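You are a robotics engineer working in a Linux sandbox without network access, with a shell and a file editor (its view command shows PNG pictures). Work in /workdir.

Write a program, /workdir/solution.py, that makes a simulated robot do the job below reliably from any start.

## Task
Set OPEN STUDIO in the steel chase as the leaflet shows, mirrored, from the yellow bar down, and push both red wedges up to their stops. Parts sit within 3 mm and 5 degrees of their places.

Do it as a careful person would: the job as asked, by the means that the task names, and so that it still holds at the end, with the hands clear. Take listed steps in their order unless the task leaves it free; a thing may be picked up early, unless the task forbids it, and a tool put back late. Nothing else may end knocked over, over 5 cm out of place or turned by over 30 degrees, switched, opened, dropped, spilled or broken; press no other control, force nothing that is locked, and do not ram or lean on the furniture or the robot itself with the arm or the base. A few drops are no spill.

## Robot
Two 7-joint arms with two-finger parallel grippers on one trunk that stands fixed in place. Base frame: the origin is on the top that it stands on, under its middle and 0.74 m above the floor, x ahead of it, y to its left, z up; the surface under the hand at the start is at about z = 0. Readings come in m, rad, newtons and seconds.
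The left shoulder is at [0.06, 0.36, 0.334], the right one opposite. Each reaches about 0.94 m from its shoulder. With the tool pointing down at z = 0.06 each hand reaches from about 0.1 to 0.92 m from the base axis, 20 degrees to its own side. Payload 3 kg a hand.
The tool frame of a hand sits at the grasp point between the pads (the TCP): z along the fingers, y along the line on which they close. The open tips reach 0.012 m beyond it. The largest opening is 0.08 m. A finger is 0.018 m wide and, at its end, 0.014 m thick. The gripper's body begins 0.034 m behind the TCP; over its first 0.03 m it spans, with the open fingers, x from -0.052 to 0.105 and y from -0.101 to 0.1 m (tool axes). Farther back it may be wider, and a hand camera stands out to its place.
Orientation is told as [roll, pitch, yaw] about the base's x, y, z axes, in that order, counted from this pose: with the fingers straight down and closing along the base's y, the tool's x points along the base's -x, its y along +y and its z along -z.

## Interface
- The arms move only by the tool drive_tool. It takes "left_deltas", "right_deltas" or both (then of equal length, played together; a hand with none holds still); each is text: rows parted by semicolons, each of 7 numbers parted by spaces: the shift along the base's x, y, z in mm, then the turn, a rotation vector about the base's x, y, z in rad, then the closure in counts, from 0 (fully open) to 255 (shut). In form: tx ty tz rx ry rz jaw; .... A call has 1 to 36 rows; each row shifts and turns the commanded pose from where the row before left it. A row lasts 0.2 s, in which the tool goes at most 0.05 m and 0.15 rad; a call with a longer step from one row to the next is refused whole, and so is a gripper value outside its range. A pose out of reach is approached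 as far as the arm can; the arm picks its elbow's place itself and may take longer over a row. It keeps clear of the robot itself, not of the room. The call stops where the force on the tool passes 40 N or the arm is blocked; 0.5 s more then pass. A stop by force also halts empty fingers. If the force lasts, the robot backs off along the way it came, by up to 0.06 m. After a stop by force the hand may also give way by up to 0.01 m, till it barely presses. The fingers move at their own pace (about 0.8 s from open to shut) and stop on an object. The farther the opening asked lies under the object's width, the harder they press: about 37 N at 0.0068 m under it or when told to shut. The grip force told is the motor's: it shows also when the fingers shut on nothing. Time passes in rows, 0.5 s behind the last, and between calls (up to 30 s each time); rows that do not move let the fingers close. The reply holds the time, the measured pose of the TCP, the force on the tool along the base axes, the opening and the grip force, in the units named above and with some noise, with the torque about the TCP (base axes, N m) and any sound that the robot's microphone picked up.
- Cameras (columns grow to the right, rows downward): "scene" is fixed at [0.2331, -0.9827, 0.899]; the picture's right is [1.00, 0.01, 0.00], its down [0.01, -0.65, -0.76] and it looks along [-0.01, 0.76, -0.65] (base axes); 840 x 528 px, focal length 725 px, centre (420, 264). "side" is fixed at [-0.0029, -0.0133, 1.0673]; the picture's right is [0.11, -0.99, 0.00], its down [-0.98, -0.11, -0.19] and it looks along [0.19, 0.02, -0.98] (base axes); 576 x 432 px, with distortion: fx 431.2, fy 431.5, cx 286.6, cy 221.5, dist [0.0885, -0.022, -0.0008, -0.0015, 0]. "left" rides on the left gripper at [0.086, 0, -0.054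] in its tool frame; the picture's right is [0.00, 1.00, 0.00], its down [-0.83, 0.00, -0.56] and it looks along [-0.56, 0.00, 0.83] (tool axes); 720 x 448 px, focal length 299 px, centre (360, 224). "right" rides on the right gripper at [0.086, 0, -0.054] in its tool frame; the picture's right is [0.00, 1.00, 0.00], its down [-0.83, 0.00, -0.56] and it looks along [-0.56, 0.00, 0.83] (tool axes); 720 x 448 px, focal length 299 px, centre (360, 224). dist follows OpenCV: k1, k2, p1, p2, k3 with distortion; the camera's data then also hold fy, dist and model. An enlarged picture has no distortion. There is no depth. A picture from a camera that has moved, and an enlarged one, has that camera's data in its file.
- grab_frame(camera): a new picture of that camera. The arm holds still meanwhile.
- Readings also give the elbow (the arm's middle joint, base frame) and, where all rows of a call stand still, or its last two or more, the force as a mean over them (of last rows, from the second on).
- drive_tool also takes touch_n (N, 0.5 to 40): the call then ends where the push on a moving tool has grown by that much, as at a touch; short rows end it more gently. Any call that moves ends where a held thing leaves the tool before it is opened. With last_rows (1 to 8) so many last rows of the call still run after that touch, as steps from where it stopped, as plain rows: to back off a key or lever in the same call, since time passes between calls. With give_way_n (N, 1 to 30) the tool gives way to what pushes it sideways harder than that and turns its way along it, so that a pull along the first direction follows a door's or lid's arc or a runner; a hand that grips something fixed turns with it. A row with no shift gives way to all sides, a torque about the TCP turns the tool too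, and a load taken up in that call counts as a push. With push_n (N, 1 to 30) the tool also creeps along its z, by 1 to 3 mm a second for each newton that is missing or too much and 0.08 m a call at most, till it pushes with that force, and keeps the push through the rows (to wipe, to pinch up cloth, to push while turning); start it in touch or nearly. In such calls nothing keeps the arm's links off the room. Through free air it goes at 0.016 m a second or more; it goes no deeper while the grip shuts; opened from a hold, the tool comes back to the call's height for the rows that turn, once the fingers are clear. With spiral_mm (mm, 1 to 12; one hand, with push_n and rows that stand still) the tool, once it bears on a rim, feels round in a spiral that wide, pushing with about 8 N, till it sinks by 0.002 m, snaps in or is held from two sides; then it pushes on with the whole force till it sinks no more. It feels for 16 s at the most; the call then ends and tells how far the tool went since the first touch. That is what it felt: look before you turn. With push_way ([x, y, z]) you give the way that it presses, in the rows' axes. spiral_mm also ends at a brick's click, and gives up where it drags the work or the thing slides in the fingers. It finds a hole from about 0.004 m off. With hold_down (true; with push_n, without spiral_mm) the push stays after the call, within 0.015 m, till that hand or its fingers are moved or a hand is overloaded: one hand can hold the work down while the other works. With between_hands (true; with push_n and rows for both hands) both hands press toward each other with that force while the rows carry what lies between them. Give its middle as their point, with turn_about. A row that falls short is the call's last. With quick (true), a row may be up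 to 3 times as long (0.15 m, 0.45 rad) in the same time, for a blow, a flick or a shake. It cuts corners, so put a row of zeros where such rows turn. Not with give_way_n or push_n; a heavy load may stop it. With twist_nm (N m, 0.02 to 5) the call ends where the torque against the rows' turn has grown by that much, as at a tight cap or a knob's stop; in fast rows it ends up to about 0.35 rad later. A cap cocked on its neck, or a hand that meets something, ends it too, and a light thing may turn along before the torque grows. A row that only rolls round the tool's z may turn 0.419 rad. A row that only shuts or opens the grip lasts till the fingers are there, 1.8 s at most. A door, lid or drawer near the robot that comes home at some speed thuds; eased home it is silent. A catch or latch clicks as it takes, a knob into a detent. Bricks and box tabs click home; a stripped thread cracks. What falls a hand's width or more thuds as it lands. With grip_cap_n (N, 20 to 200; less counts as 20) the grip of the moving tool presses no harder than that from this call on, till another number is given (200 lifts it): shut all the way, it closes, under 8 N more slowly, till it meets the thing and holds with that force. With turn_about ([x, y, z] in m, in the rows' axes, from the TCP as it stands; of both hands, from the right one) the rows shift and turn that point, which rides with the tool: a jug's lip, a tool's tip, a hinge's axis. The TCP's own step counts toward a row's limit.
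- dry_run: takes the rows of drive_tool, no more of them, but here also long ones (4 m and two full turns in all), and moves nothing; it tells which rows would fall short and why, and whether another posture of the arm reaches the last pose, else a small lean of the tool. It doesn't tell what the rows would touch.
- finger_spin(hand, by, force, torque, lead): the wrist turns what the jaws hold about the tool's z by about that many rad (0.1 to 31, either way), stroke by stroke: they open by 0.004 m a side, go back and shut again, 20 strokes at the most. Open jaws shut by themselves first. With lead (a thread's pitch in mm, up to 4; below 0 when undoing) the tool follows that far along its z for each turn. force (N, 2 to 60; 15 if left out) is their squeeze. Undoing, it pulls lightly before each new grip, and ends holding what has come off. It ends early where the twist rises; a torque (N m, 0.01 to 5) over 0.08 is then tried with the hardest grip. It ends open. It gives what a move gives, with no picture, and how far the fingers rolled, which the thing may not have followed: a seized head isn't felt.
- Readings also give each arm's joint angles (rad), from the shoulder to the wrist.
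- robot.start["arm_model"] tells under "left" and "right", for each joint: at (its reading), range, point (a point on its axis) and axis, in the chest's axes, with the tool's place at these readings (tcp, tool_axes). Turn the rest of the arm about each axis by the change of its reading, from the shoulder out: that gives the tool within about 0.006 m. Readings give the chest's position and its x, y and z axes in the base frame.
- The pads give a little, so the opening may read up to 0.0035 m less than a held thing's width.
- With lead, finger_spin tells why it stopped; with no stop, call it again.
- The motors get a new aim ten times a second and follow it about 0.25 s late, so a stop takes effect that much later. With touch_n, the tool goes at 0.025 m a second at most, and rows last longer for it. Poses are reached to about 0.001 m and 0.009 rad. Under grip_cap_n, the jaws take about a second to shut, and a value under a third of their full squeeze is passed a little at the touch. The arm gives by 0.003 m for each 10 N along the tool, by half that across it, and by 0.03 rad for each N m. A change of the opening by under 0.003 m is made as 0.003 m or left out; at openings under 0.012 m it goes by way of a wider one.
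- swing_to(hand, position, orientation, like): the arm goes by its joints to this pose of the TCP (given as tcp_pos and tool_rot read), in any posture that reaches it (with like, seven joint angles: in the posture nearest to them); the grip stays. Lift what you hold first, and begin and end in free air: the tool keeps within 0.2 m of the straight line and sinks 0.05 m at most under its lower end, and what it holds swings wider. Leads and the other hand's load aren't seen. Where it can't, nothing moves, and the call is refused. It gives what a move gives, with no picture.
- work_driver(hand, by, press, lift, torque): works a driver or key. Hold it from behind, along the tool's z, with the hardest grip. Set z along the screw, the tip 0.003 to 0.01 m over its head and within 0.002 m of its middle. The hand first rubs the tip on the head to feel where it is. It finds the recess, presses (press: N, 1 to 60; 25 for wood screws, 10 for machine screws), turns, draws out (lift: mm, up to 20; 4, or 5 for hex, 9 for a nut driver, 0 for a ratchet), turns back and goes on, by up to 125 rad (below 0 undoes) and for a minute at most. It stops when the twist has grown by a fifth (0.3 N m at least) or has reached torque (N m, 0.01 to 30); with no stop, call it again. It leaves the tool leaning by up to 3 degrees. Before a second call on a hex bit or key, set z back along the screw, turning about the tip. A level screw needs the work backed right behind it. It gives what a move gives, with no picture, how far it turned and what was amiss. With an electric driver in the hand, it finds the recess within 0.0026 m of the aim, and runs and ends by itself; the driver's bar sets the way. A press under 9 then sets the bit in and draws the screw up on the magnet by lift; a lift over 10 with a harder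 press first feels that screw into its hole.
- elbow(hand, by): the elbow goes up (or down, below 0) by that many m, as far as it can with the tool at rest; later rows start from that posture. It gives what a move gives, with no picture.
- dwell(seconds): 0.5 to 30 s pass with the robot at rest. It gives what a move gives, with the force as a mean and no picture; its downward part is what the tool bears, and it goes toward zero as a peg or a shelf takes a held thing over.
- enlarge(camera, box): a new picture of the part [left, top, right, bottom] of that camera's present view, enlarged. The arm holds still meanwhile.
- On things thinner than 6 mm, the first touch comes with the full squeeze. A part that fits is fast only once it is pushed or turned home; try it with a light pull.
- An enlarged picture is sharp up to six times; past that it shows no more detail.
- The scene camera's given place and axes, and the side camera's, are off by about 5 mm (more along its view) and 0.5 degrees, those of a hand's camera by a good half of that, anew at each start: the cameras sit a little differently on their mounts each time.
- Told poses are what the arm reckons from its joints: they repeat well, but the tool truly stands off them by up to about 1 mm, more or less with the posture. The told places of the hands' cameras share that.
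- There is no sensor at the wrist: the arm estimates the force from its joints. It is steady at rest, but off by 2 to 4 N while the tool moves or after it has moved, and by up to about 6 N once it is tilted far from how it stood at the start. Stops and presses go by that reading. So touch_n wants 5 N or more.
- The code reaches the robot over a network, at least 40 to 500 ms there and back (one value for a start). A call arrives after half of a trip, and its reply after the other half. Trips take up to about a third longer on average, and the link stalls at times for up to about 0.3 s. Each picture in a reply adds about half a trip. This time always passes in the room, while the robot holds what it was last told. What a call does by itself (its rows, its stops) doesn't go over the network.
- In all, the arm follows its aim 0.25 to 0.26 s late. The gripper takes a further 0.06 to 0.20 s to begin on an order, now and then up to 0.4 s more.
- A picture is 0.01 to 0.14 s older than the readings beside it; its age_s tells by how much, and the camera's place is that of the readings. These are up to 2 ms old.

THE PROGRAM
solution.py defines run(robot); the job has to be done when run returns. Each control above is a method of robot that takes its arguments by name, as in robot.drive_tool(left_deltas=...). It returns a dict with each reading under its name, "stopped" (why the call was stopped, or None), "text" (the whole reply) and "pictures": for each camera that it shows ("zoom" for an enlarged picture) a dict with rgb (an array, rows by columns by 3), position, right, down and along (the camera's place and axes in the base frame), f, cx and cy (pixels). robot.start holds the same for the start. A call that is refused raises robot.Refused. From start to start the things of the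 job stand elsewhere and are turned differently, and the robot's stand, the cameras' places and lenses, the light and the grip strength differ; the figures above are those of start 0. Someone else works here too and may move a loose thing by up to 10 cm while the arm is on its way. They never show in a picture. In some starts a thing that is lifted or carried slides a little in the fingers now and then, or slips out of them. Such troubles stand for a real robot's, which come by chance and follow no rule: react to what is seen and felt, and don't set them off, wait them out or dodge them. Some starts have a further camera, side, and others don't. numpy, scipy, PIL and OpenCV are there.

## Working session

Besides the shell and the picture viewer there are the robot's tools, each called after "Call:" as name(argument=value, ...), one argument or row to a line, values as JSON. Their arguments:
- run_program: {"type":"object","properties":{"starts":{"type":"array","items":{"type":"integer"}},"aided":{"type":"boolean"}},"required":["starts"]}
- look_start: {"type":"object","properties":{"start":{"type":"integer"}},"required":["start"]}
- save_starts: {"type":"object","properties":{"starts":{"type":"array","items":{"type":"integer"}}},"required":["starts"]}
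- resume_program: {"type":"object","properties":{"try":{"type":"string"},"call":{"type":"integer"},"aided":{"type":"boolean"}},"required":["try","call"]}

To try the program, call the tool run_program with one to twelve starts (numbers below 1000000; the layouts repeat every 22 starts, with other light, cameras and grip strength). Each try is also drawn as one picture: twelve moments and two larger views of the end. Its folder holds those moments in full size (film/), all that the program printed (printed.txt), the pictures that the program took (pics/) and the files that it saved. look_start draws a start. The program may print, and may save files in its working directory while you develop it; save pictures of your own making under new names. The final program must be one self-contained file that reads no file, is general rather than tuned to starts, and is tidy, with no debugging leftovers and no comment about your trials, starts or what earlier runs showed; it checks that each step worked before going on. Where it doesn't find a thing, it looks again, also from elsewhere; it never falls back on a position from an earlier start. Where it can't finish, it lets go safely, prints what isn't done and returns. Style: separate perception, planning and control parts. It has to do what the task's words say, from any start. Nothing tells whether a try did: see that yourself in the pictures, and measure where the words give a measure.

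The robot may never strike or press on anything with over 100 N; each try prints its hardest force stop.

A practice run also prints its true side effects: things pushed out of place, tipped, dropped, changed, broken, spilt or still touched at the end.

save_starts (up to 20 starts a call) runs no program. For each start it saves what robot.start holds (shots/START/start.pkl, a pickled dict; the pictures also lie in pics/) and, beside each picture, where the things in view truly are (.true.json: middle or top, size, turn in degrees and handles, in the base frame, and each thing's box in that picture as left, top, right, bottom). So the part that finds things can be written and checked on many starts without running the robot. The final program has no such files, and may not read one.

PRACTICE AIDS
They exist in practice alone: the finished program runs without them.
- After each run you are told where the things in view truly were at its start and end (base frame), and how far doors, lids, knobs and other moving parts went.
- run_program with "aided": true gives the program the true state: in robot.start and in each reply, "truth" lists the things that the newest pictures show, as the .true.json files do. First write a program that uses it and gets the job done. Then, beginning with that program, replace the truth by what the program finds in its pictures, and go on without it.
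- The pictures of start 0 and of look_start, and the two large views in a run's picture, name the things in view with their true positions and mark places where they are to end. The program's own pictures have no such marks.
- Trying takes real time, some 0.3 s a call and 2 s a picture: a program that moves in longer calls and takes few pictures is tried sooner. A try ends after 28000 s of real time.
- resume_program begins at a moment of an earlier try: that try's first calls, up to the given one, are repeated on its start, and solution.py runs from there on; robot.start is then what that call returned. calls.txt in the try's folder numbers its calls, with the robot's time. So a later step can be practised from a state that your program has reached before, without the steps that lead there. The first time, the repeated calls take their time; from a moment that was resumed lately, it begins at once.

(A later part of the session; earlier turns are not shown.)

Call:
run_program(
  starts=[46,26,49,30,34,38,39,41,42],
  aided=true,
)

```text
start 46: the program ran to its end; ended at 972 s after 545 calls; force stops 0; side effects: none; picture: runs/021_start46/film.png
truly, at the start (base frame, m): spacing block middle [0.295, 0.033, 0.021], turned -91.0 degrees; letter o sort middle [0.334, 0.371, 0.024], turned -90.0 degrees; letter p sort middle [0.406, 0.415, 0.024], turned -42.0 degrees; letter e sort middle [0.13, 0.15, 0.012], turned -152.0 degrees; letter n sort middle [0.489, 0.412, 0.012], turned -163.0 degrees; spacing block middle [0.456, -0.004, 0.021], turned -151.0 degrees; letter s sort middle [0.484, 0.08, 0.016], turned -21.0 degrees; letter t sort middle [0.196, 0.293, 0.024], turned 154.0 degrees; letter u sort middle [0.477, 0.177, 0.012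], turned -5.0 degrees; letter d sort middle [0.442, 0.346, 0.024], turned 83.0 degrees; letter i sort middle [0.159, 0.532, 0.012], turned -76.0 degrees; letter o sort middle [0.315, 0.513, 0.024], turned 100.0 degrees; reglet strip middle [0.159, -0.111, 0.015], turned -109.0 degrees; stepped foot stick middle [0.272, -0.08, 0.019], turned -90.0 degrees; quoin wedge middle [0.324, -0.216, 0.017], turned -113.0 degrees; quoin wedge middle [0.456, -0.075, 0.023], turned -50.0 degrees
truly, at the end (base frame, m): spacing block middle [0.346, 0.227, 0.025], turned -90.0 degrees; letter o sort middle [0.346, 0.118, 0.028], turned 90.0 degrees; letter p sort middle [0.346, 0.147, 0.028], turned -90.0 degrees; letter e sort middle [0.346, 0.172, 0.028], turned -90.0 degrees; letter n sort middle [0.346, 0.2, 0.028], turned 90.0 degrees; spacing block middle [0.346, 0.092, 0.025], turned -90.0 degrees; letter s sort middle [0.286, 0.095, 0.028], turned -90.0 degrees; letter t sort middle [0.286, 0.122, 0.028], turned -90.0 degrees; letter u sort middle [0.286, 0.15, 0.028], turned -90.0 degrees; letter d sort middle [0.286, 0.18, 0.028], turned -90.0 degrees; letter i sort middle [0.286, 0.201, 0.028], turned 90.0 degrees; letter o sort middle [0.286, 0.224, 0.028], turned 90.0 degrees; reglet strip middle [0.316, 0.16, 0.024], turned -90.0 degrees; stepped foot stick middle [0.248, 0.159, 0.023], turned -90.0 degrees; quoin wedge middle [0.234, 0.192, 0.027], turned -90.0 degrees; quoin wedge middle [0.234, 0.113, 0.027], turned -90.0 degrees
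469s Trouble: the right hand was stopped: stopped (right hand): the held thing left the tool; trying again. (1)
743s Trouble: the left hand was stopped: stopped in row 5 (left hand): the held thing left the tool; trying again. (2)
972s OPEN STUDIO is set and both wedges are at their stops. (3)

start 26: the program ran to its end; ended at 901 s after 516 calls; force stops 0; side effects: none; picture: runs/021_start26/film.png
truly, at the start (base frame, m): spacing block middle [0.345, -0.243, 0.021], turned 22.0 degrees; letter o sort middle [0.307, 0.158, 0.024], turned -91.0 degrees; letter p sort middle [0.389, 0.219, 0.024], turned -94.0 degrees; letter e sort middle [0.117, 0.245, 0.012], turned -112.0 degrees; letter n sort middle [0.315, 0.218, 0.024], turned -64.0 degrees; spacing block middle [0.289, -0.163, 0.021], turned -72.0 degrees; letter s sort middle [0.452, -0.034, 0.024], turned -63.0 degrees; letter t sort middle [0.153, 0.138, 0.017], turned 82.0 degrees; letter u sort middle [0.289, 0.094, 0.024], turned 176.0 degrees; letter d sort middle [0.478, 0.083, 0.012], turned 176.0 degrees; letter i sort middle [0.128, -0.108, 0.012], turned 110.0 degrees; letter o sort middle [0.299, 0.339, 0.017], turned -86.0 degrees; reglet strip middle [0.123, -0.243, 0.015], turned 169.0 degrees; stepped foot stick middle [0.296, -0.324, 0.019], turned 12.0 degrees; quoin wedge middle [0.267, -0.396, 0.023], turned -88.0 degrees; quoin wedge middle [0.416, -0.364, 0.023], turned -2.0 degrees
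truly, at the end (base frame, m): spacing block middle [0.346, 0.027, 0.025], turned 90.0 degrees; letter o sort middle [0.346, -0.082, 0.028], turned -90.0 degrees; letter p sort middle [0.346, -0.054, 0.028], turned -90.0 degrees; letter e sort middle [0.346, -0.029, 0.028], turned -90.0 degrees; letter n sort middle [0.346, -0.001, 0.028], turned -90.0 degrees; spacing block middle [0.346, -0.109, 0.025], turned -90.0 degrees; letter s sort middle [0.286, -0.106, 0.028], turned -90.0 degrees; letter t sort middle [0.286, -0.078, 0.028], turned -90.0 degrees; letter u sort middle [0.286, -0.05, 0.028], turned -90.0 degrees; letter d sort middle [0.286, -0.021, 0.028], turned -90.0 degrees; letter i sort middle [0.286, 0.0, 0.028], turned -90.0 degrees; letter o sort middle [0.286, 0.022, 0.028], turned -90.0 degrees; reglet strip middle [0.316, -0.041, 0.024], turned 90.0 degrees; stepped foot stick middle [0.248, -0.041, 0.023], turned -90.0 degrees; quoin wedge middle [0.234, -0.009, 0.027], turned -90.0 degrees; quoin wedge middle [0.234, -0.087, 0.027], turned -90.0 degrees
901s OPEN STUDIO is set and both wedges are at their stops. (1)

start 49: the program ran to its end; ended at 754 s after 478 calls; force stops 0; side effects: none; picture: runs/021_start49/film.png
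truly, at the start (base frame, m): spacing block middle [0.336, -0.167, 0.021], turned 153.0 degrees; letter o sort middle [0.378, 0.157, 0.024], turned 165.0 degrees; letter p sort middle [0.482, 0.261, 0.018], turned -96.0 degrees; letter e sort middle [0.225, 0.157, 0.024], turned -145.0 degrees; letter n sort middle [0.317, 0.293, 0.024], turned -106.0 degrees; spacing block middle [0.438, -0.087, 0.021], turned 82.0 degrees; letter s sort middle [0.471, 0.149, 0.02], turned 46.0 degrees; letter t sort middle [0.149, 0.192, 0.012], turned 73.0 degrees; letter u sort middle [0.432, 0.024, 0.024], turned -34.0 degrees; letter d sort middle [0.409, 0.24, 0.024], turned 22.0 degrees; letter i sort middle [0.152, -0.177, 0.012], turned 113.0 degrees; letter o sort middle [0.454, 0.336, 0.024], turned -27.0 degrees; reglet strip middle [0.215, -0.23, 0.02], turned -90.0 degrees; stepped foot stick middle [0.272, -0.23, 0.019], turned -90.0 degrees; quoin wedge middle [0.327, -0.32, 0.023], turned 3.0 degrees; quoin wedge middle [0.435, -0.279, 0.023], turned -22.0 degrees
truly, at the end (base frame, m): spacing block middle [0.346, 0.077, 0.025], turned -90.0 degrees; letter o sort middle [0.346, -0.032, 0.028], turned 90.0 degrees; letter p sort middle [0.346, -0.003, 0.028], turned -90.0 degrees; letter e sort middle [0.346, 0.022, 0.028], turned -90.0 degrees; letter n sort middle [0.346, 0.05, 0.028], turned -90.0 degrees; spacing block middle [0.346, -0.058, 0.025], turned 90.0 degrees; letter s sort middle [0.286, -0.056, 0.028], turned -90.0 degrees; letter t sort middle [0.286, -0.028, 0.028], turned -90.0 degrees; letter u sort middle [0.286, 0.0, 0.028], turned -90.0 degrees; letter d sort middle [0.286, 0.03, 0.028], turned -90.0 degrees; letter i sort middle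 [0.286, 0.051, 0.028], turned 90.0 degrees; letter o sort middle [0.286, 0.072, 0.028], turned -90.0 degrees; reglet strip middle [0.316, 0.01, 0.024], turned -90.0 degrees; stepped foot stick middle [0.248, 0.009, 0.023], turned -90.0 degrees; quoin wedge middle [0.234, 0.041, 0.027], turned -90.0 degrees; quoin wedge middle [0.234, -0.037, 0.027], turned -90.0 degrees
754s OPEN STUDIO is set and both wedges are at their stops. (1)

start 30: the program ran to its end; ended at 882 s after 544 calls; force stops 0; side effects: none; picture: runs/021_start30/film.png
truly, at the start (base frame, m): spacing block middle [0.451, 0.055, 0.021], turned -5.0 degrees; letter o sort middle [0.323, 0.368, 0.024], turned -37.0 degrees; letter p sort middle [0.389, 0.419, 0.024], turned -94.0 degrees; letter e sort middle [0.129, 0.219, 0.012], turned 148.0 degrees; letter n sort middle [0.489, 0.421, 0.016], turned 164.0 degrees; spacing block middle [0.439, 0.106, 0.021], turned -90.0 degrees; letter s sort middle [0.408, 0.303, 0.024], turned 21.0 degrees; letter t sort middle [0.148, 0.498, 0.012], turned -122.0 degrees; letter u sort middle [0.307, 0.297, 0.024], turned -86.0 degrees; letter d sort middle [0.448, 0.19, 0.024], turned 130.0 degrees; letter i sort middle [0.15, 0.114, 0.012], turned -128.0 degrees; letter o sort middle [0.288, 0.451, 0.024], turned 24.0 degrees; reglet strip middle [0.156, -0.069, 0.008], turned 89.0 degrees; stepped foot stick middle [0.272, -0.08, 0.019], turned -90.0 degrees; quoin wedge middle [0.397, -0.127, 0.023], turned -163.0 degrees; quoin wedge middle [0.389, -0.216, 0.018], turned 142.0 degrees
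truly, at the end (base frame, m): spacing block middle [0.346, 0.227, 0.025], turned 90.0 degrees; letter o sort middle [0.346, 0.118, 0.028], turned -90.0 degrees; letter p sort middle [0.346, 0.146, 0.028], turned -90.0 degrees; letter e sort middle [0.346, 0.171, 0.028], turned -90.0 degrees; letter n sort middle [0.346, 0.199, 0.028], turned -90.0 degrees; spacing block middle [0.346, 0.091, 0.025], turned -90.0 degrees; letter s sort middle [0.286, 0.094, 0.028], turned 90.0 degrees; letter t sort middle [0.286, 0.122, 0.028], turned -90.0 degrees; letter u sort middle [0.286, 0.15, 0.028], turned -90.0 degrees; letter d sort middle [0.286, 0.179, 0.028], turned -90.0 degrees; letter i sort middle [0.286, 0.2, 0.028], turned -90.0 degrees; letter o sort middle [0.286, 0.223, 0.028], turned -90.0 degrees; reglet strip middle [0.316, 0.159, 0.024], turned 90.0 degrees; stepped foot stick middle [0.248, 0.159, 0.023], turned -90.0 degrees; quoin wedge middle [0.234, 0.113, 0.027], turned -90.0 degrees; quoin wedge middle [0.234, 0.191, 0.027], turned -90.0 degrees
882s OPEN STUDIO is set and both wedges are at their stops. (1)

start 34: the program ran to its end; ended at 867 s after 552 calls; force stops 0; side effects: none; picture: runs/021_start34/film.png
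truly, at the start (base frame, m): spacing block middle [0.362, -0.04, 0.021], turned 53.0 degrees; letter o sort middle [0.472, 0.336, 0.02], turned 25.0 degrees; letter p sort middle [0.456, 0.422, 0.024], turned 71.0 degrees; letter e sort middle [0.159, 0.227, 0.018], turned 64.0 degrees; letter n sort middle [0.386, 0.415, 0.024], turned 149.0 degrees; spacing block middle [0.429, 0.129, 0.021], turned -90.0 degrees; letter s sort middle [0.432, 0.068, 0.024], turned -65.0 degrees; letter t sort middle [0.223, 0.365, 0.024], turned 71.0 degrees; letter u sort middle [0.441, 0.197, 0.024], turned 59.0 degrees; letter d sort middle [0.397, 0.3, 0.024], turned -4.0 degrees; letter i sort middle [0.135, 0.502, 0.012], turned -109.0 degrees; letter o sort middle [0.307, 0.419, 0.024], turned -87.0 degrees; reglet strip middle [0.139, -0.018, 0.008], turned -90.0 degrees; stepped foot stick middle [0.444, -0.182, 0.019], turned 2.0 degrees; quoin wedge middle [0.454, -0.08, 0.023], turned 63.0 degrees; quoin wedge middle [0.314, -0.198, 0.023], turned -47.0 degrees
truly, at the end (base frame, m): spacing block middle [0.346, 0.091, 0.025], turned 90.0 degrees; letter o sort middle [0.346, 0.118, 0.028], turned -90.0 degrees; letter p sort middle [0.346, 0.146, 0.028], turned -90.0 degrees; letter e sort middle [0.346, 0.171, 0.028], turned -90.0 degrees; letter n sort middle [0.346, 0.199, 0.028], turned 90.0 degrees; spacing block middle [0.346, 0.227, 0.025], turned -90.0 degrees; letter s sort middle [0.286, 0.094, 0.028], turned -90.0 degrees; letter t sort middle [0.286, 0.122, 0.028], turned -90.0 degrees; letter u sort middle [0.286, 0.15, 0.028], turned -90.0 degrees; letter d sort middle [0.286, 0.179, 0.028], turned -90.0 degrees; letter i sort middle [0.286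, 0.2, 0.028], turned 90.0 degrees; letter o sort middle [0.286, 0.222, 0.028], turned -90.0 degrees; reglet strip middle [0.316, 0.16, 0.024], turned -90.0 degrees; stepped foot stick middle [0.248, 0.159, 0.023], turned -90.0 degrees; quoin wedge middle [0.234, 0.113, 0.027], turned -90.0 degrees; quoin wedge middle [0.234, 0.191, 0.027], turned -90.0 degrees
222s Trouble: the E sits badly in the hand; trying again. (1)
798s Trouble: the right hand was stopped: stopped (right hand): the held thing left the tool; trying again. (2)
867s OPEN STUDIO is set and both wedges are at their stops. (3)

start 38: the program ran to its end; ended at 1313 s after 657 calls; force stops 0; side effects: none; picture: runs/021_start38/film.png
truly, at the start (base frame, m): spacing block middle [0.33, -0.048, 0.021], turned -117.0 degrees; letter o sort middle [0.307, 0.358, 0.024], turned -91.0 degrees; letter p sort middle [0.467, 0.452, 0.021], turned -50.0 degrees; letter e sort middle [0.115, 0.177, 0.012], turned -88.0 degrees; letter n sort middle [0.307, 0.48, 0.024], turned -92.0 degrees; spacing block middle [0.471, 0.014, 0.017], turned -137.0 degrees; letter s sort middle [0.336, 0.294, 0.024], turned 38.0 degrees; letter t sort middle [0.142, 0.488, 0.012], turned -13.0 degrees; letter u sort middle [0.493, 0.073, 0.015], turned -4.0 degrees; letter d sort middle [0.437, 0.374, 0.024], turned 123.0 degrees; letter i sort middle [0.183, 0.297, 0.024], turned 6.0 degrees; letter o sort middle [0.355, 0.415, 0.024], turned -14.0 degrees; reglet strip middle [0.186, -0.109, 0.02], turned -53.0 degrees; stepped foot stick middle [0.272, -0.08, 0.019], turned -90.0 degrees; quoin wedge middle [0.338, -0.178, 0.023], turned 139.0 degrees; quoin wedge middle [0.411, -0.172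, 0.023], turned 136.0 degrees
truly, at the end (base frame, m): spacing block middle [0.346, 0.091, 0.025], turned -90.0 degrees; letter o sort middle [0.286, 0.222, 0.028], turned -90.0 degrees; letter p sort middle [0.346, 0.146, 0.028], turned -90.0 degrees; letter e sort middle [0.346, 0.171, 0.028], turned -90.0 degrees; letter n sort middle [0.346, 0.199, 0.028], turned 90.0 degrees; spacing block middle [0.346, 0.227, 0.025], turned 90.0 degrees; letter s sort middle [0.286, 0.094, 0.028], turned 90.0 degrees; letter t sort middle [0.286, 0.122, 0.028], turned -90.0 degrees; letter u sort middle [0.286, 0.15, 0.028], turned -90.0 degrees; letter d sort middle [0.286, 0.179, 0.028], turned -90.0 degrees; letter i sort middle [0.286, 0.2, 0.028], turned -90.0 degrees; letter o sort middle [0.346, 0.118, 0.028], turned -90.0 degrees; reglet strip middle [0.316, 0.159, 0.024], turned -90.0 degrees; stepped foot stick middle [0.248, 0.159, 0.023], turned -90.0 degrees; quoin wedge middle [0.233, 0.191, 0.027], turned -90.0 degrees; quoin wedge middle [0.234, 0.113, 0.027], turned -90.0 degrees
308s Trouble: the left hand was stopped: stopped (left hand): the held thing left the tool; trying again. (1)
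900s Trouble: the right hand was stopped: stopped in row 5 (right hand): the held thing left the tool; trying again (2)
1313s OPEN STUDIO is set and both wedges are at their stops. (4)

start 39: the program ran to its end; ended at 917 s after 567 calls; force stops 0; side effects: none; picture: runs/021_start39/film.png
truly, at the start (base frame, m): spacing block middle [0.477, -0.061, 0.016], turned 96.0 degrees; letter o sort middle [0.307, 0.258, 0.024], turned -91.0 degrees; letter p sort middle [0.482, 0.355, 0.013], turned -173.0 degrees; letter e sort middle [0.17, 0.262, 0.02], turned 40.0 degrees; letter n sort middle [0.373, 0.313, 0.024], turned -155.0 degrees; spacing block middle [0.345, -0.145, 0.021], turned -153.0 degrees; letter s sort middle [0.372, 0.19, 0.024], turned -81.0 degrees; letter t sort middle [0.218, 0.413, 0.024], turned 90.0 degrees; letter u sort middle [0.473, 0.044, 0.019], turned -27.0 degrees; letter d sort middle [0.445, 0.269, 0.024], turned 7.0 degrees; letter i sort middle [0.142, 0.192, 0.012], turned 39.0 degrees; letter o sort middle [0.295, 0.428, 0.021], turned 162.0 degrees; reglet strip middle [0.156, -0.159, 0.017], turned 36.0 degrees; stepped foot stick middle [0.301, -0.275, 0.019], turned 83.0 degrees; quoin wedge middle [0.412, -0.296, 0.023], turned -175.0 degrees; quoin wedge middle [0.427, -0.172, 0.023], turned 51.0 degrees
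truly, at the end (base frame, m): spacing block middle [0.346, 0.127, 0.025], turned -90.0 degrees; letter o sort middle [0.286, 0.122, 0.028], turned -90.0 degrees; letter p sort middle [0.346, 0.047, 0.028], turned -90.0 degrees; letter e sort middle [0.346, 0.072, 0.028], turned -90.0 degrees; letter n sort middle [0.346, 0.1, 0.028], turned 90.0 degrees; spacing block middle [0.346, -0.008, 0.025], turned 90.0 degrees; letter s sort middle [0.286, -0.005, 0.028], turned -90.0 degrees; letter t sort middle [0.286, 0.022, 0.028], turned -90.0 degrees; letter u sort middle [0.286, 0.05, 0.028], turned -90.0 degrees; letter d sort middle [0.286, 0.08, 0.028], turned -90.0 degrees; letter i sort middle [0.286, 0.101, 0.028], turned 90.0 degrees; letter o sort middle [0.346, 0.018, 0.028], turned 90.0 degrees; reglet strip middle [0.316, 0.06, 0.024], turned 90.0 degrees; stepped foot stick middle [0.248, 0.059, 0.023], turned -90.0 degrees; quoin wedge middle [0.234, 0.092, 0.027], turned -90.0 degrees; quoin wedge middle [0.233, 0.013, 0.027], turned -90.0 degrees
80s Trouble: the left hand was stopped: stopped (left hand): the held thing left the tool; trying again. (1)
139s Trouble: the O isn't where it was; trying again. (2)
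917s OPEN STUDIO is set and both wedges are at their stops. (4)

start 41: the program ran to its end; ended at 1033 s after 501 calls; force stops 0; side effects: none; picture: runs/021_start41/film.png
truly, at the start (base frame, m): spacing block middle [0.439, -0.102, 0.021], turned 84.0 degrees; letter o sort middle [0.318, 0.129, 0.024], turned -121.0 degrees; letter p sort middle [0.457, 0.198, 0.024], turned -135.0 degrees; letter e sort middle [0.125, 0.05, 0.012], turned 67.0 degrees; letter n sort middle [0.353, 0.337, 0.017], turned 85.0 degrees; spacing block middle [0.467, -0.146, 0.018], turned 69.0 degrees; letter s sort middle [0.4, -0.211, 0.024], turned -27.0 degrees; letter t sort middle [0.191, 0.293, 0.024], turned -128.0 degrees; letter u sort middle [0.428, -0.048, 0.024], turned -99.0 degrees; letter d sort middle [0.451, 0.082, 0.024], turned 86.0 degrees; letter i sort middle [0.126, -0.088, 0.012], turned 153.0 degrees; letter o sort middle [0.307, 0.219, 0.024], turned -87.0 degrees; reglet strip middle [0.192, -0.166, 0.02], turned 177.0 degrees; stepped foot stick middle [0.264, -0.401, 0.019], turned -7.0 degrees; quoin wedge middle [0.289, -0.29, 0.023], turned -57.0 degrees; quoin wedge middle [0.455, -0.413, 0.018], turned -70.0 degrees
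truly, at the end (base frame, m): spacing block middle [0.346, -0.108, 0.025], turned 90.0 degrees; letter o sort middle [0.346, -0.082, 0.028], turned -90.0 degrees; letter p sort middle [0.346, -0.053, 0.028], turned -90.0 degrees; letter e sort middle [0.346, -0.028, 0.028], turned -90.0 degrees; letter n sort middle [0.346, 0.0, 0.028], turned -90.0 degrees; spacing block middle [0.346, 0.028, 0.025], turned -90.0 degrees; letter s sort middle [0.286, -0.105, 0.028], turned -90.0 degrees; letter t sort middle [0.286, -0.078, 0.028], turned -90.0 degrees; letter u sort middle [0.286, -0.05, 0.028], turned -90.0 degrees; letter d sort middle [0.286, -0.02, 0.028], turned -90.0 degrees; letter i sort middle [0.286, 0.001, 0.028], turned 90.0 degrees; letter o sort middle [0.286, 0.022, 0.028], turned -90.0 degrees; reglet strip middle [0.316, -0.04, 0.024], turned -90.0 degrees; stepped foot stick middle [0.248, -0.041, 0.023], turned -90.0 degrees; quoin wedge middle [0.234, -0.086, 0.027], turned -90.0 degrees; quoin wedge middle [0.234, -0.008, 0.027], turned -90.0 degrees
1033s OPEN STUDIO is set and both wedges are at their stops. (1)

start 42: the program ran to its end; ended at 837 s after 520 calls; force stops 0; side effects: none; picture: runs/021_start42/film.png
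truly, at the start (base frame, m): spacing block middle [0.321, -0.029, 0.021], turned 18.0 degrees; letter o sort middle [0.248, 0.298, 0.024], turned -84.0 degrees; letter p sort middle [0.301, 0.541, 0.018], turned 145.0 degrees; letter e sort middle [0.161, 0.214, 0.019], turned 61.0 degrees; letter n sort middle [0.431, 0.414, 0.024], turned 5.0 degrees; spacing block middle [0.392, -0.062, 0.021], turned 168.0 degrees; letter s sort middle [0.47, 0.309, 0.021], turned 66.0 degrees; letter t sort middle [0.119, 0.457, 0.012], turned -123.0 degrees; letter u sort middle [0.371, 0.301, 0.024], turned -97.0 degrees; letter d sort middle [0.47, 0.202, 0.021], turned -66.0 degrees; letter i sort middle [0.14, 0.113, 0.012], turned -160.0 degrees; letter o sort middle [0.364, 0.406, 0.024], turned -111.0 degrees; reglet strip middle [0.157, -0.064, 0.017], turned 158.0 degrees; stepped foot stick middle [0.272, -0.08, 0.019], turned -90.0 degrees; quoin wedge middle [0.306, -0.208, 0.02], turned -116.0 degrees; quoin wedge middle [0.405, -0.181, 0.023], turned 70.0 degrees
truly, at the end (base frame, m): spacing block middle [0.346, 0.227, 0.025], turned 90.0 degrees; letter o sort middle [0.346, 0.118, 0.028], turned 90.0 degrees; letter p sort middle [0.346, 0.147, 0.028], turned -90.0 degrees; letter e sort middle [0.346, 0.172, 0.028], turned -90.0 degrees; letter n sort middle [0.346, 0.2, 0.028], turned -90.0 degrees; spacing block middle [0.346, 0.091, 0.025], turned -90.0 degrees; letter s sort middle [0.286, 0.094, 0.028], turned 90.0 degrees; letter t sort middle [0.286, 0.122, 0.028], turned -90.0 degrees; letter u sort middle [0.286, 0.15, 0.028], turned -90.0 degrees; letter d sort middle [0.286, 0.179, 0.028], turned -90.0 degrees; letter i sort middle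 [0.286, 0.201, 0.028], turned -90.0 degrees; letter o sort middle [0.286, 0.222, 0.028], turned -90.0 degrees; reglet strip middle [0.316, 0.16, 0.024], turned 90.0 degrees; stepped foot stick middle [0.248, 0.159, 0.023], turned -90.0 degrees; quoin wedge middle [0.234, 0.192, 0.027], turned -90.0 degrees; quoin wedge middle [0.233, 0.113, 0.027], turned -90.0 degrees
836s OPEN STUDIO is set and both wedges are at their stops. (1)
```

```bash
cd /workdir && ls && wc -l src/*.py && ls runs | tail -15 && cat build.py
```

```text
build.py
dev
mont.py
pics
runs
shots
solution.py
src
start0
stats.py
   153 src/a_geometry.py
   253 src/b_things.py
   210 src/c1_views.py
   108 src/c2_fixtures.py
   315 src/c3_parts.py
   139 src/c4_bench.py
    62 src/d_kinematics.py
   190 src/e_body.py
   136 src/f_grasps.py
   306 src/g_moves.py
   125 src/h_control.py
   475 src/i_job.py
  2472 total
020_start37
020_start43
020_start51
020_start62
020_start66
020_start69
021_start26
021_start30
021_start34
021_start38
021_start39
021_start41
021_start42
021_start46
021_start49
"""python3 build.py [final | dev [NAME=VALUE ...] | resume RUN CALL]"""
import glob,sys,pickle
src='\n\n'.join(open(f).read().strip('\n')+'\n' for f in sorted(glob.glob('/workdir/src/*.py')))
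if sys.argv[1:2]!=['final']:
    blob=None
    if sys.argv[1:2]==['resume']:
        R=pickle.load(open(glob.glob(f'/workdir/runs/{sys.argv[2]}*/rec.pkl')[0],'rb'))
        s=[s for s in R['snap'] if s.get('step') and s['call']<=int(sys.argv[3])][-1]; blob=pickle.dumps(s); print('resume at call',s['call'])
    src+=open('/workdir/dev/tail.py').read()+f'\n_RESUME = {blob!r}\n'+''.join(a+'\n' for a in sys.argv[2:] if '=' in a)
open('/workdir/solution.py','w').write(src)
compile(src,'solution.py','exec'); print(len(src.splitlines()),'lines')
```

```bash
cd /workdir && cat src/a_geometry.py src/b_things.py
```

```text
import contextlib
import copy
import functools
import itertools
import math
from collections import Counter
from dataclasses import dataclass, field, replace

import cv2
import numpy as np
from scipy import ndimage
from scipy.optimize import least_squares
from scipy.spatial.transform import Rotation

# =====================================================================================
# Geometry.  Lengths are in metres, angles in radians, poses are 4 x 4 matrices.
# =====================================================================================

MM = 1e-3
DEG = math.pi / 180
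X, Y, Z = np.eye(3)


def rot(axis, angle=1.0):
    return Rotation.from_rotvec(np.asarray(axis, float) * angle).as_matrix()


def pose(position=(0, 0, 0), rotation=None):
    result = np.eye(4)
    result[:3, 3] = position
    if rotation is not None:
        result[:3, :3] = rotation
    return result


def turn(axis, angle):
    return pose(rotation=rot(axis, angle))


def inverse(frame):
    back = frame[:3, :3].T
    return pose(-back @ frame[:3, 3], back)


def apply(frame, points):
    return np.asarray(points, float) @ frame[:3, :3].T + frame[:3, 3]


def carried(frames, points):
    """Points as each of a stack of frames carries them."""
    return np.float32(points) @ np.float32(frames[..., :3, :3]).swapaxes(-1, -2) + np.float32(frames[..., None, :3, 3])


def stacked(positions, rotations):
    frames = np.tile(np.eye(4), (len(positions), 1, 1))
    frames[:, :3, :3], frames[:, :3, 3] = rotations, positions
    return frames


def shifted(frames, shift):
    frames = frames.copy()
    frames[..., :3, 3] += shift
    return frames


def nudged(frame, step):
    """The frame shifted by step[:3] and turned about its own origin by step[3:]."""
    return pose(frame[:3, 3] + step[:3], rot(step[3:]) @ frame[:3, :3])


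def difference(start, end):
    """The step that nudges start into end."""
    spin = Rotation.from_matrix(end[:3, :3] @ start[:3, :3].T).as_rotvec()
    return np.concatenate([end[:3, 3] - start[:3, 3], spin])


def apart(start, end):
    """Distance and angle between two poses."""
    step = difference(start, end)
    return np.linalg.norm(step[:3]), np.linalg.norm(step[3:])


def nearest_on_way(corners, point):
    """The pose nearest to a point on the way that leads straight from each of some poses to the next."""
    options = []
    for start, end in zip(corners, corners[1:]):
        step = difference(start, end)
        options.append(nudged(start, step * np.clip((point - start[:3, 3]) @ step[:3] / (step[:3] @ step[:3] + 1e-12), 0, 1)))
    return min(options, key=lambda option: math.dist(option[:3, 3], point))


def unit(vector):
    return vector / (np.linalg.norm(vector, axis=-1, keepdims=True) + 1e-12)


def turn_between(source, target):
    """The shortest rotation that takes one unit vector to another."""
    axis = np.cross(source, target)
    return rot(unit(axis), math.atan2(np.linalg.norm(axis), source @ target))


def heading(direction):
    return math.atan2(direction[1], direction[0])


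def rectangle(x0, x1, y0, y1):
    return np.array([(x0, y0), (x1, y0), (x1, y1), (x0, y1)], float)


def circle(x, y, radius):
    angles = np.arange(20) * math.pi / 10
    return np.column_stack([x + radius * np.cos(angles), y + radius * np.sin(angles)])


class Prism:
    """An outline (anticlockwise, in x and y) raised from z = low to z = high."""

    def __init__(self, outline, low, high):
        self.outline, self.low, self.high = np.asarray(outline, float), low, high
        count = len(self.outline)
        self.foot = np.column_stack([self.outline, np.full(count, low)])
        self.top = np.column_stack([self.outline, np.full(count, high)])
        self.corners = np.vstack([self.foot, self.top])
        self.sides = np.cross(unit(np.roll(self.foot, -1, 0) - self.foot), Z)
        self.normals = np.vstack([self.sides, Z, -Z])
        self.offsets = np.append((self.sides * self.foot).sum(1), [high, -low])

    def edges(self):
        """Each edge as its two ends and the normals of the two faces that meet in it."""
        for i, side in enumerate(self.sides):
            j = (i + 1) % len(self.sides)
            yield self.top[i], self.top[j], Z, side
            yield self.foot[i], self.foot[j], -Z, side
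            yield self.foot[j], self.top[j], side, self.sides[j]

    def distance(self, points):
        """Signed distance of points from a convex prism (never overestimated)."""
        return (points @ self.normals.T - self.offsets).max(-1)

    def blocks(self, points, eye):
        """Whether a convex prism lies between each point and the eye."""
        rate = (eye - points) @ self.normals.T
        room = self.offsets - points @ self.normals.T - 0.15 * MM
        share = room / np.where(abs(rate) < 1e-12, 1e-12, rate)
        enter = np.where(rate < 0, share, 0).max(1)
        leave = np.where(rate >= 0, share, 1).min(1)
        return enter < leave


def box(x0, x1, y0, y1, z0, z1):
    """A box, given in millimetres."""
    return Prism(rectangle(x0, x1, y0, y1) * MM, z0 * MM, z1 * MM)

# =====================================================================================
# The things of the job.  In each thing's own frame, as it lies in the finished forme,
# x points to the right, y to the yellow head bar and z up.
# =====================================================================================

SLAB_TOP, CHASE_FLOOR = 12 * MM, 16 * MM
CHASE_WIDTH, CHASE_LENGTH, WALL_HEIGHT, WALL_THICKNESS = 159.2 * MM, 152.2 * MM, 14 * MM, 12 * MM
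SORT_WIDTHS = dict(O=31, P=26, E=24, N=32, S=28, T=27, U=29, D=30, I=12, H=31, L=23)
STROKE = 6.7
ANY_EDGE, DARK_INSIDE = 0, 1


def arc(x, y, radius, start, end):
    angles = np.radians(np.linspace(start, end, 7))
    return list(zip(x + radius * np.cos(angles), y + radius * np.sin(angles)))


def glyph_strokes(letter):
    """The middle lines of a mirrored letter, in millimetres."""
    a, b = (SORT_WIDTHS[letter] - 3 - STROKE) / 2, 24 - STROKE / 2
    stem, other_stem = [(a, -24), (a, 24)], [(-a, -24), (-a, 24)]
    top, foot = [(-20, b), (20, b)], [(-20, -b), (20, -b)]
    return {
        "O": [arc(0, b - a, a, 0, 180) + arc(0, a - b, a, 180, 360) + [(a, b - a)]],
        "P": [stem, [(a, b)] + arc(6 - a, b - 6, 6, 90, 180) + arc(6 - a, 4, 6, 180, 270) + [(a, -2)]],
        "E": [stem, top, foot, [(a, 0), (-7.5, 0)]],
        "N": [stem, other_stem, [(-a - 1.5, -27), (a + 1.5, 27)]],
        "S": [arc(0, b - a, a, 180, 0) + [(5.6, 3), (-5.6, -3)] + arc(0, a - b, a, 180, 360)],
        "T": [top, [(0, -24), (0, 24)]],
        "U": [[(-a, 24)] + arc(0, a - b, a, 180, 360) + [(a, 24)]],
        "D": [stem, [(a, b)] + arc(12 - a, b - 12, 12, 90, 180) + arc(12 - a, 12 - b, 12, 180, 270) + [(a, -b)]],
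        "I": [[(0, -24), (0, 24)]],
        "H": [stem, other_stem, [(-a, 0), (a, 0)]],
        "L": [stem, foot],
    }[letter]


def glyph_outlines(letter):
    """The borders of the raised face of a sort, with the face to their left."""
    scale, half = 10, np.array([SORT_WIDTHS[letter] / 2 - 1.5, 24])
    face = np.zeros((2 * half[::-1] * scale).astype(int), np.uint8)
    for line in glyph_strokes(letter):
        line = (np.array(line, float) + half) * scale - 0.5
        for start, end in zip(line, line[1:]):
            aside = unit(end - start)[::-1] * (1, -1) * (STROKE * scale - 1) / 2
            cv2.fillConvexPoly(face, np.int32(np.round([start + aside, end + aside, end - aside, start - aside])), 1)
        for joint in np.int32(np.round(line[1:-1])):
            cv2.circle(face, tuple(joint), int(STROKE * scale / 2), 1, -1)
    borders, _ = cv2.findContours(face, cv2.RETR_LIST, cv2.CHAIN_APPROX_NONE)
    return [((cv2.approxPolyDP(border, 2.5, True)[::-1, 0] + 0.5) / scale - half) * MM
            for border in borders if cv2.contourArea(border) > scale ** 2]


def covered(outlines, points, margin=0.0):
    """Which points (x, y) lie in the area that the outlines enclose, or within a margin of it."""
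    depths = np.array([[cv2.pointPolygonTest(np.float32(outline / MM), tuple(point / MM), True)
                        for point in points] for outline in outlines]).reshape(len(outlines), len(points))
    return ((depths > 0).sum(0) % 2 == 1) | (abs(depths) < margin / MM).any(0)


class Edges:
    """Points along edges, each with its direction, the normals of its two faces and its look."""

    def __init__(self, edges, pitch=3 * MM):
        rows = []
        for start, end, first, second, look in edges:
            count = max(1, round(math.dist(start, end) / pitch))
            for share in (np.arange(count) + 0.5) / count:
                rows.append([*(start + share * (end - start)), *unit(end - start), *first, *second, look])
        rows = np.array(rows)
        self.points, self.ways, self.first, self.second = (rows[:, i:i + 3] for i in range(0, 12, 3))
        self.looks = rows[:, 12]


def plain(edges):
    return [(*edge, ANY_EDGE) for edge in edges]


class Kind:
    """The shape and colour of a part, about the middle of the box that bounds it.

    Its pinches are the blocks within it that can be gripped, each with the axis to close along.
    """

    def __init__(self, name, colour, outline, height, pieces=(), letter=False, half_turns=(), pinches=()):
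        self.name, self.colour = name, colour
        outline = np.array(outline, float) * MM
        self.size = np.append(np.ptp(outline, axis=0), height * MM)
        low, high = -self.size[2] / 2, self.size[2] / 2
        self.solids = [Prism(np.array(piece) * MM, low, high) for piece in pieces] or [Prism(outline, low, high)]
        self.glyph = glyph_outlines(name) if letter else []
        self.body = Prism(outline, low, high - 2.5 * MM * letter)
        self.corners = Prism(outline, low, high).corners
        self.pinches = pinches or [pinch for pinch in ((self.body, 0), (self.body, 1), (self.solids[0], 2))
                                   if self.size[pinch[1]] < 60 * MM]
        self.self_screens = self.solids if pieces else [self.body] * letter
        self.symmetries = [np.eye(4)] + [turn(axis, math.pi) for axis in half_turns]
        self.glyph_edges = [(*edge, DARK_INSIDE) for border in self.glyph for edge in Prism(border, self.body.high, high).edges()
                            if edge[0][2] == edge[1][2]]
        self.edges = Edges(plain(self.body.edges()) + self.glyph_edges)
        self.frame_points = np.vstack([self.corners, Edges(plain(Prism(outline, low, high).edges()), 7 * MM).points])
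        self.skin, self.skin_normals, self.skin_areas, self.skin_inked = self.sample_skin(3.4 * MM)
        self.skin_faces = np.float32(self.skin_normals @ self.body.normals.T > 0.999)

    def sample_skin(self, pitch):
        """Points spread over all faces: their places, normals, areas and whether they are inked."""
        def steps(length):
            count = max(2, round(length / pitch))
            return (np.arange(count) + 0.5) / count

        body, rows = self.body, []
        plan = (np.array(list(itertools.product(steps(self.size[0]), steps(self.size[1])))) - 0.5) * self.size[:2]
        cell = self.size[0] * self.size[1] / len(plan)
        plan = plan[covered([body.outline], plan)]
        for point, inked in zip(plan, covered(self.glyph, plan)):
            rows += [[*point, self.size[2] / 2 if inked else body.high, *Z, cell, inked], [*point, body.low, *-Z, cell, 0]]
        for start, end, normal in zip(body.foot, np.roll(body.foot, -1, 0), body.sides):
            length, height = math.dist(start, end), body.high - body.low
            shares = list(itertools.product(steps(length), steps(height)))
            for along, up in shares:
                rows.append([*(start + along * (end - start) + up * height * Z), *normal, length * height / len(shares), 0])
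            if self.glyph:
                rim = start + steps(length)[:, None] * (end - start) + (height + 1.25 * MM) * Z - 2 * MM * normal
                for point in rim[covered(self.glyph, rim[:, :2], 2 * MM)]:
                    rows.append([*point, *normal, length * 2.5 * MM / len(rim), 1])
        rows = np.array(rows)
        return rows[:, :3], rows[:, 3:6], rows[:, 6], rows[:, 7] > 0


def centred(width, length):
    return rectangle(-width / 2, width / 2, -length / 2, length / 2)


SORTS = {letter: Kind(letter, "boxwood", centred(width, 50), 23, letter=True, half_turns=[Z] * (letter in "ONSIH"))
         for letter, width in SORT_WIDTHS.items()}
SPACER = Kind("spacing block", "pale", centred(22, 50), 17, half_turns=[X, Y, Z])
REGLET = Kind("reglet", "pale", centred(157, 10), 16, half_turns=[X, Y, Z])
WEDGE = Kind("wedge", "red", [(-18, -14), (18, -14), (18, 9.5), (-18, 14)], 22,
             pinches=[(box(-18, 18, -14, 9.5, -11, 11), 0), (box(-12, 12, -14, 12, -11, 11), 1),
                      (box(-18, 18, -14, 9.5, -11, 11), 2)])
STICK = Kind("foot stick", "brown",
             [(-78.5, 13.5), (-78.5, 3.5), (-14.5, -4.5), (-14.5, -13.5), (0, -13.5), (0, 3.5), (64, -4.5),
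              (64, -13.5), (78.5, -13.5), (78.5, 13.5)], 14,
             pieces=[[(-78.5, 3.5), (-14.5, -4.5), (-14.5, 13.5), (-78.5, 13.5)], rectangle(-14.5, 0, -13.5, 13.5),
                     [(0, 3.5), (64, -4.5), (64, 13.5), (0, 13.5)], rectangle(64, 78.5, -13.5, 13.5)],
             pinches=[(box(-14.5, 0, -13.5, -4.5, -7, 7), 0), (box(-14.5, 0, -13, -4, -7, 7), 0), (box(-14.5, 0, -13.5, 13.5, -7, 7), 1),
                      (box(64, 78.5, -13.5, 13.5, -7, 7), 1), (box(-65, -35, 0, 13.5, -7, 7), 1),
                      (box(20, 45, -0.5, 13.5, -7, 7), 1), (box(-60, 60, 0, 13.5, -7, 7), 2)])


class Fixture:
    """Something that is seen and kept clear of, but never picked up."""

    def __init__(self, name, solids, edges=(), pitch=5 * MM):
        self.name, self.edges = name, Edges(edges, pitch) if edges else None
        self.solids = self.self_screens = solids


def chase_shape(sorts=()):
    """The chase, about the middle of its floor, with the letters of some sorts that lie in it."""
    x, y, wall = CHASE_WIDTH / 2, CHASE_LENGTH / 2, WALL_THICKNESS
    bars = [(-x - wall, -x, -y - wall, y + wall), (x, x + wall, -y - wall, y + wall),
            (-x, x, -y - wall, -y), (-x, x, y, y + wall)]
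    outside = Prism(centred(2 * (x + wall), 2 * (y + wall)), SLAB_TOP - CHASE_FLOOR, WALL_HEIGHT)
    inside = list(Prism(centred(2 * x, 2 * y), 0, WALL_HEIGHT).edges())
    label = Prism(rectangle(-30, 30, -3.75, 3.75) * MM + (0, y + wall / 2), 0, WALL_HEIGHT)
    edges = list(outside.edges()) + [(start, end, Z, Z) for start, end, *_ in list(label.edges())[::3]]
    edges += [(start, end, Z, -side) for start, end, _, side in inside[::3]]
    solids = [Prism(rectangle(*bar), outside.low, WALL_HEIGHT) for bar in bars] + [Prism(outside.outline, outside.low, 0)]
    letters = [(apply(sort.pose, start), apply(sort.pose, end), sort.pose[:3, :3] @ first, sort.pose[:3, :3] @ second, look)
               for sort in sorts for start, end, first, second, look in sort.kind.glyph_edges]
    return Fixture("chase", solids, plain(edges) + letters)


def pads_shape():
    """The edges of the wide open pads that a hand's camera sees, in the tool's frame."""
    edges = [((-7.75, 41, -6), (-7.75, 46.5, -6)), ((9.75, 49.15, -4), (9.75, 49.15, 10.5)), ((-6.75, 48.15, -6), (8.75, 48.15, -6))]
    return Fixture("pads", [], [(*(np.array(edge) * (1, sign, 1) * MM), Z, Z, ANY_EDGE) for edge in edges for sign in (1, -1)], 0.05 * MM)


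CHASE, PADS = chase_shape(), pads_shape()
SLAB_BOX = box(-360, 360, -140, 140, -12, 0)
SLAB = Fixture("slab", [SLAB_BOX], plain(SLAB_BOX.edges()))
LEAFLET = Fixture("leaflet", [Prism([(0, 0), (0.25, 0), (0.15, 0.26)], -0.212, 0.212)])
FINGER_SHAPE = Fixture("finger", [box(0, 16, -8, 13, -10, 10),
                                  Prism(np.array([(0, -36), (29, -36), (29, -21), (16, -6), (0, -6)]) * MM, -12 * MM, 12 * MM)])
TABLE = Fixture("table", [box(-500, 1200, -1200, 1200, -100, 0)])
ROBOT_FEET = Fixture("robot", [Prism(circle(0.06, y, 0.078), 0, 0.3) for y in (-0.36, 0.36)])
MAST = Fixture("mast", [Prism(circle(0, 0, 0.052), 0, 0.085), box(-125, 75, -31, 31, 80, 120), Prism(circle(0, 0, 0.025), 0, 1.1)])
KEEP_CLEAR = Fixture("robot", [Prism(circle(0.067, y, 0.0965), 0.028, 0.19) for y in (-0.354, 0.354)])


@dataclass(eq=False)
class Thing:
    """Something at a pose.  Doubts are the kinds that a sort may be while it hasn't been read for sure."""
    kind: object
    pose: np.ndarray = field(default_factory=lambda: np.eye(4))
    doubts: tuple = ()
    inspected: bool = False
    clarity: float = 0

    @property
    def middle(self):
        return self.pose[:3, 3]

    @property
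    def corners(self):
        return apply(self.pose, self.kind.corners)


@dataclass(eq=False)
class Slot:
    """A part's place in the chase (home) and the path of poses along which the hand sets it in.

    A part that is packed has to lie against its neighbour on the right, to leave room for the next.
    """
    kind: Kind
    home: np.ndarray
    path: list
    packed: bool


FINGER_ROOM, ELBOW_ROOM, OVER_WALL = 21 * MM, 2.5 * MM, WALL_HEIGHT + 3 * MM
WEDGE_RUN, STICK_STOPS = 22 * MM, (64 * MM, -14.5 * MM)


def forme():
    """The slots in the order of the leaflet.  Type reads mirrored, so each line starts on the right.

    The last part of a line is slid against its neighbour while it is still above the wall, and then lowered.
    """
    slots, right, head = [], CHASE_WIDTH / 2, CHASE_LENGTH / 2
    short, left, nudge = -FINGER_ROOM * Y, -ELBOW_ROOM * X, 0.6 * MM * X

    def add(kind, x, y, *shifts, packed=False):
        home = pose([x, y, kind.size[2] / 2])
        slots.append(Slot(kind, home, [shifted(home, shift) for shift in shifts], packed))

    for line in ([SPACER, *map(SORTS.get, "OPEN"), SPACER], [REGLET], [*map(SORTS.get, "STUDIO")]):
        edge, y = right, head - line[0].size[1] / 2
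        for kind in line[:-1]:
            add(kind, edge - kind.size[0] / 2, y, short + left, short + nudge, packed=True)
            edge -= kind.size[0]
        if len(line) > 1:
            add(line[-1], edge - line[-1].size[0] / 2, y, short + left + OVER_WALL * Z, short + nudge + OVER_WALL * Z, short - nudge)
        else:
            add(line[-1], 0, y, short)
        head -= line[0].size[1]
    stick = right - STICK.size[0] / 2
    add(STICK, stick, head - STICK.size[1] / 2, -stick * X - ELBOW_ROOM * Y, 0.6 * MM * Y)
    for stop in STICK_STOPS:
        add(WEDGE, stick + stop - WEDGE.size[0] / 2, (WEDGE.size[1] - CHASE_LENGTH + MM) / 2, -WEDGE_RUN * X)
    return slots
```

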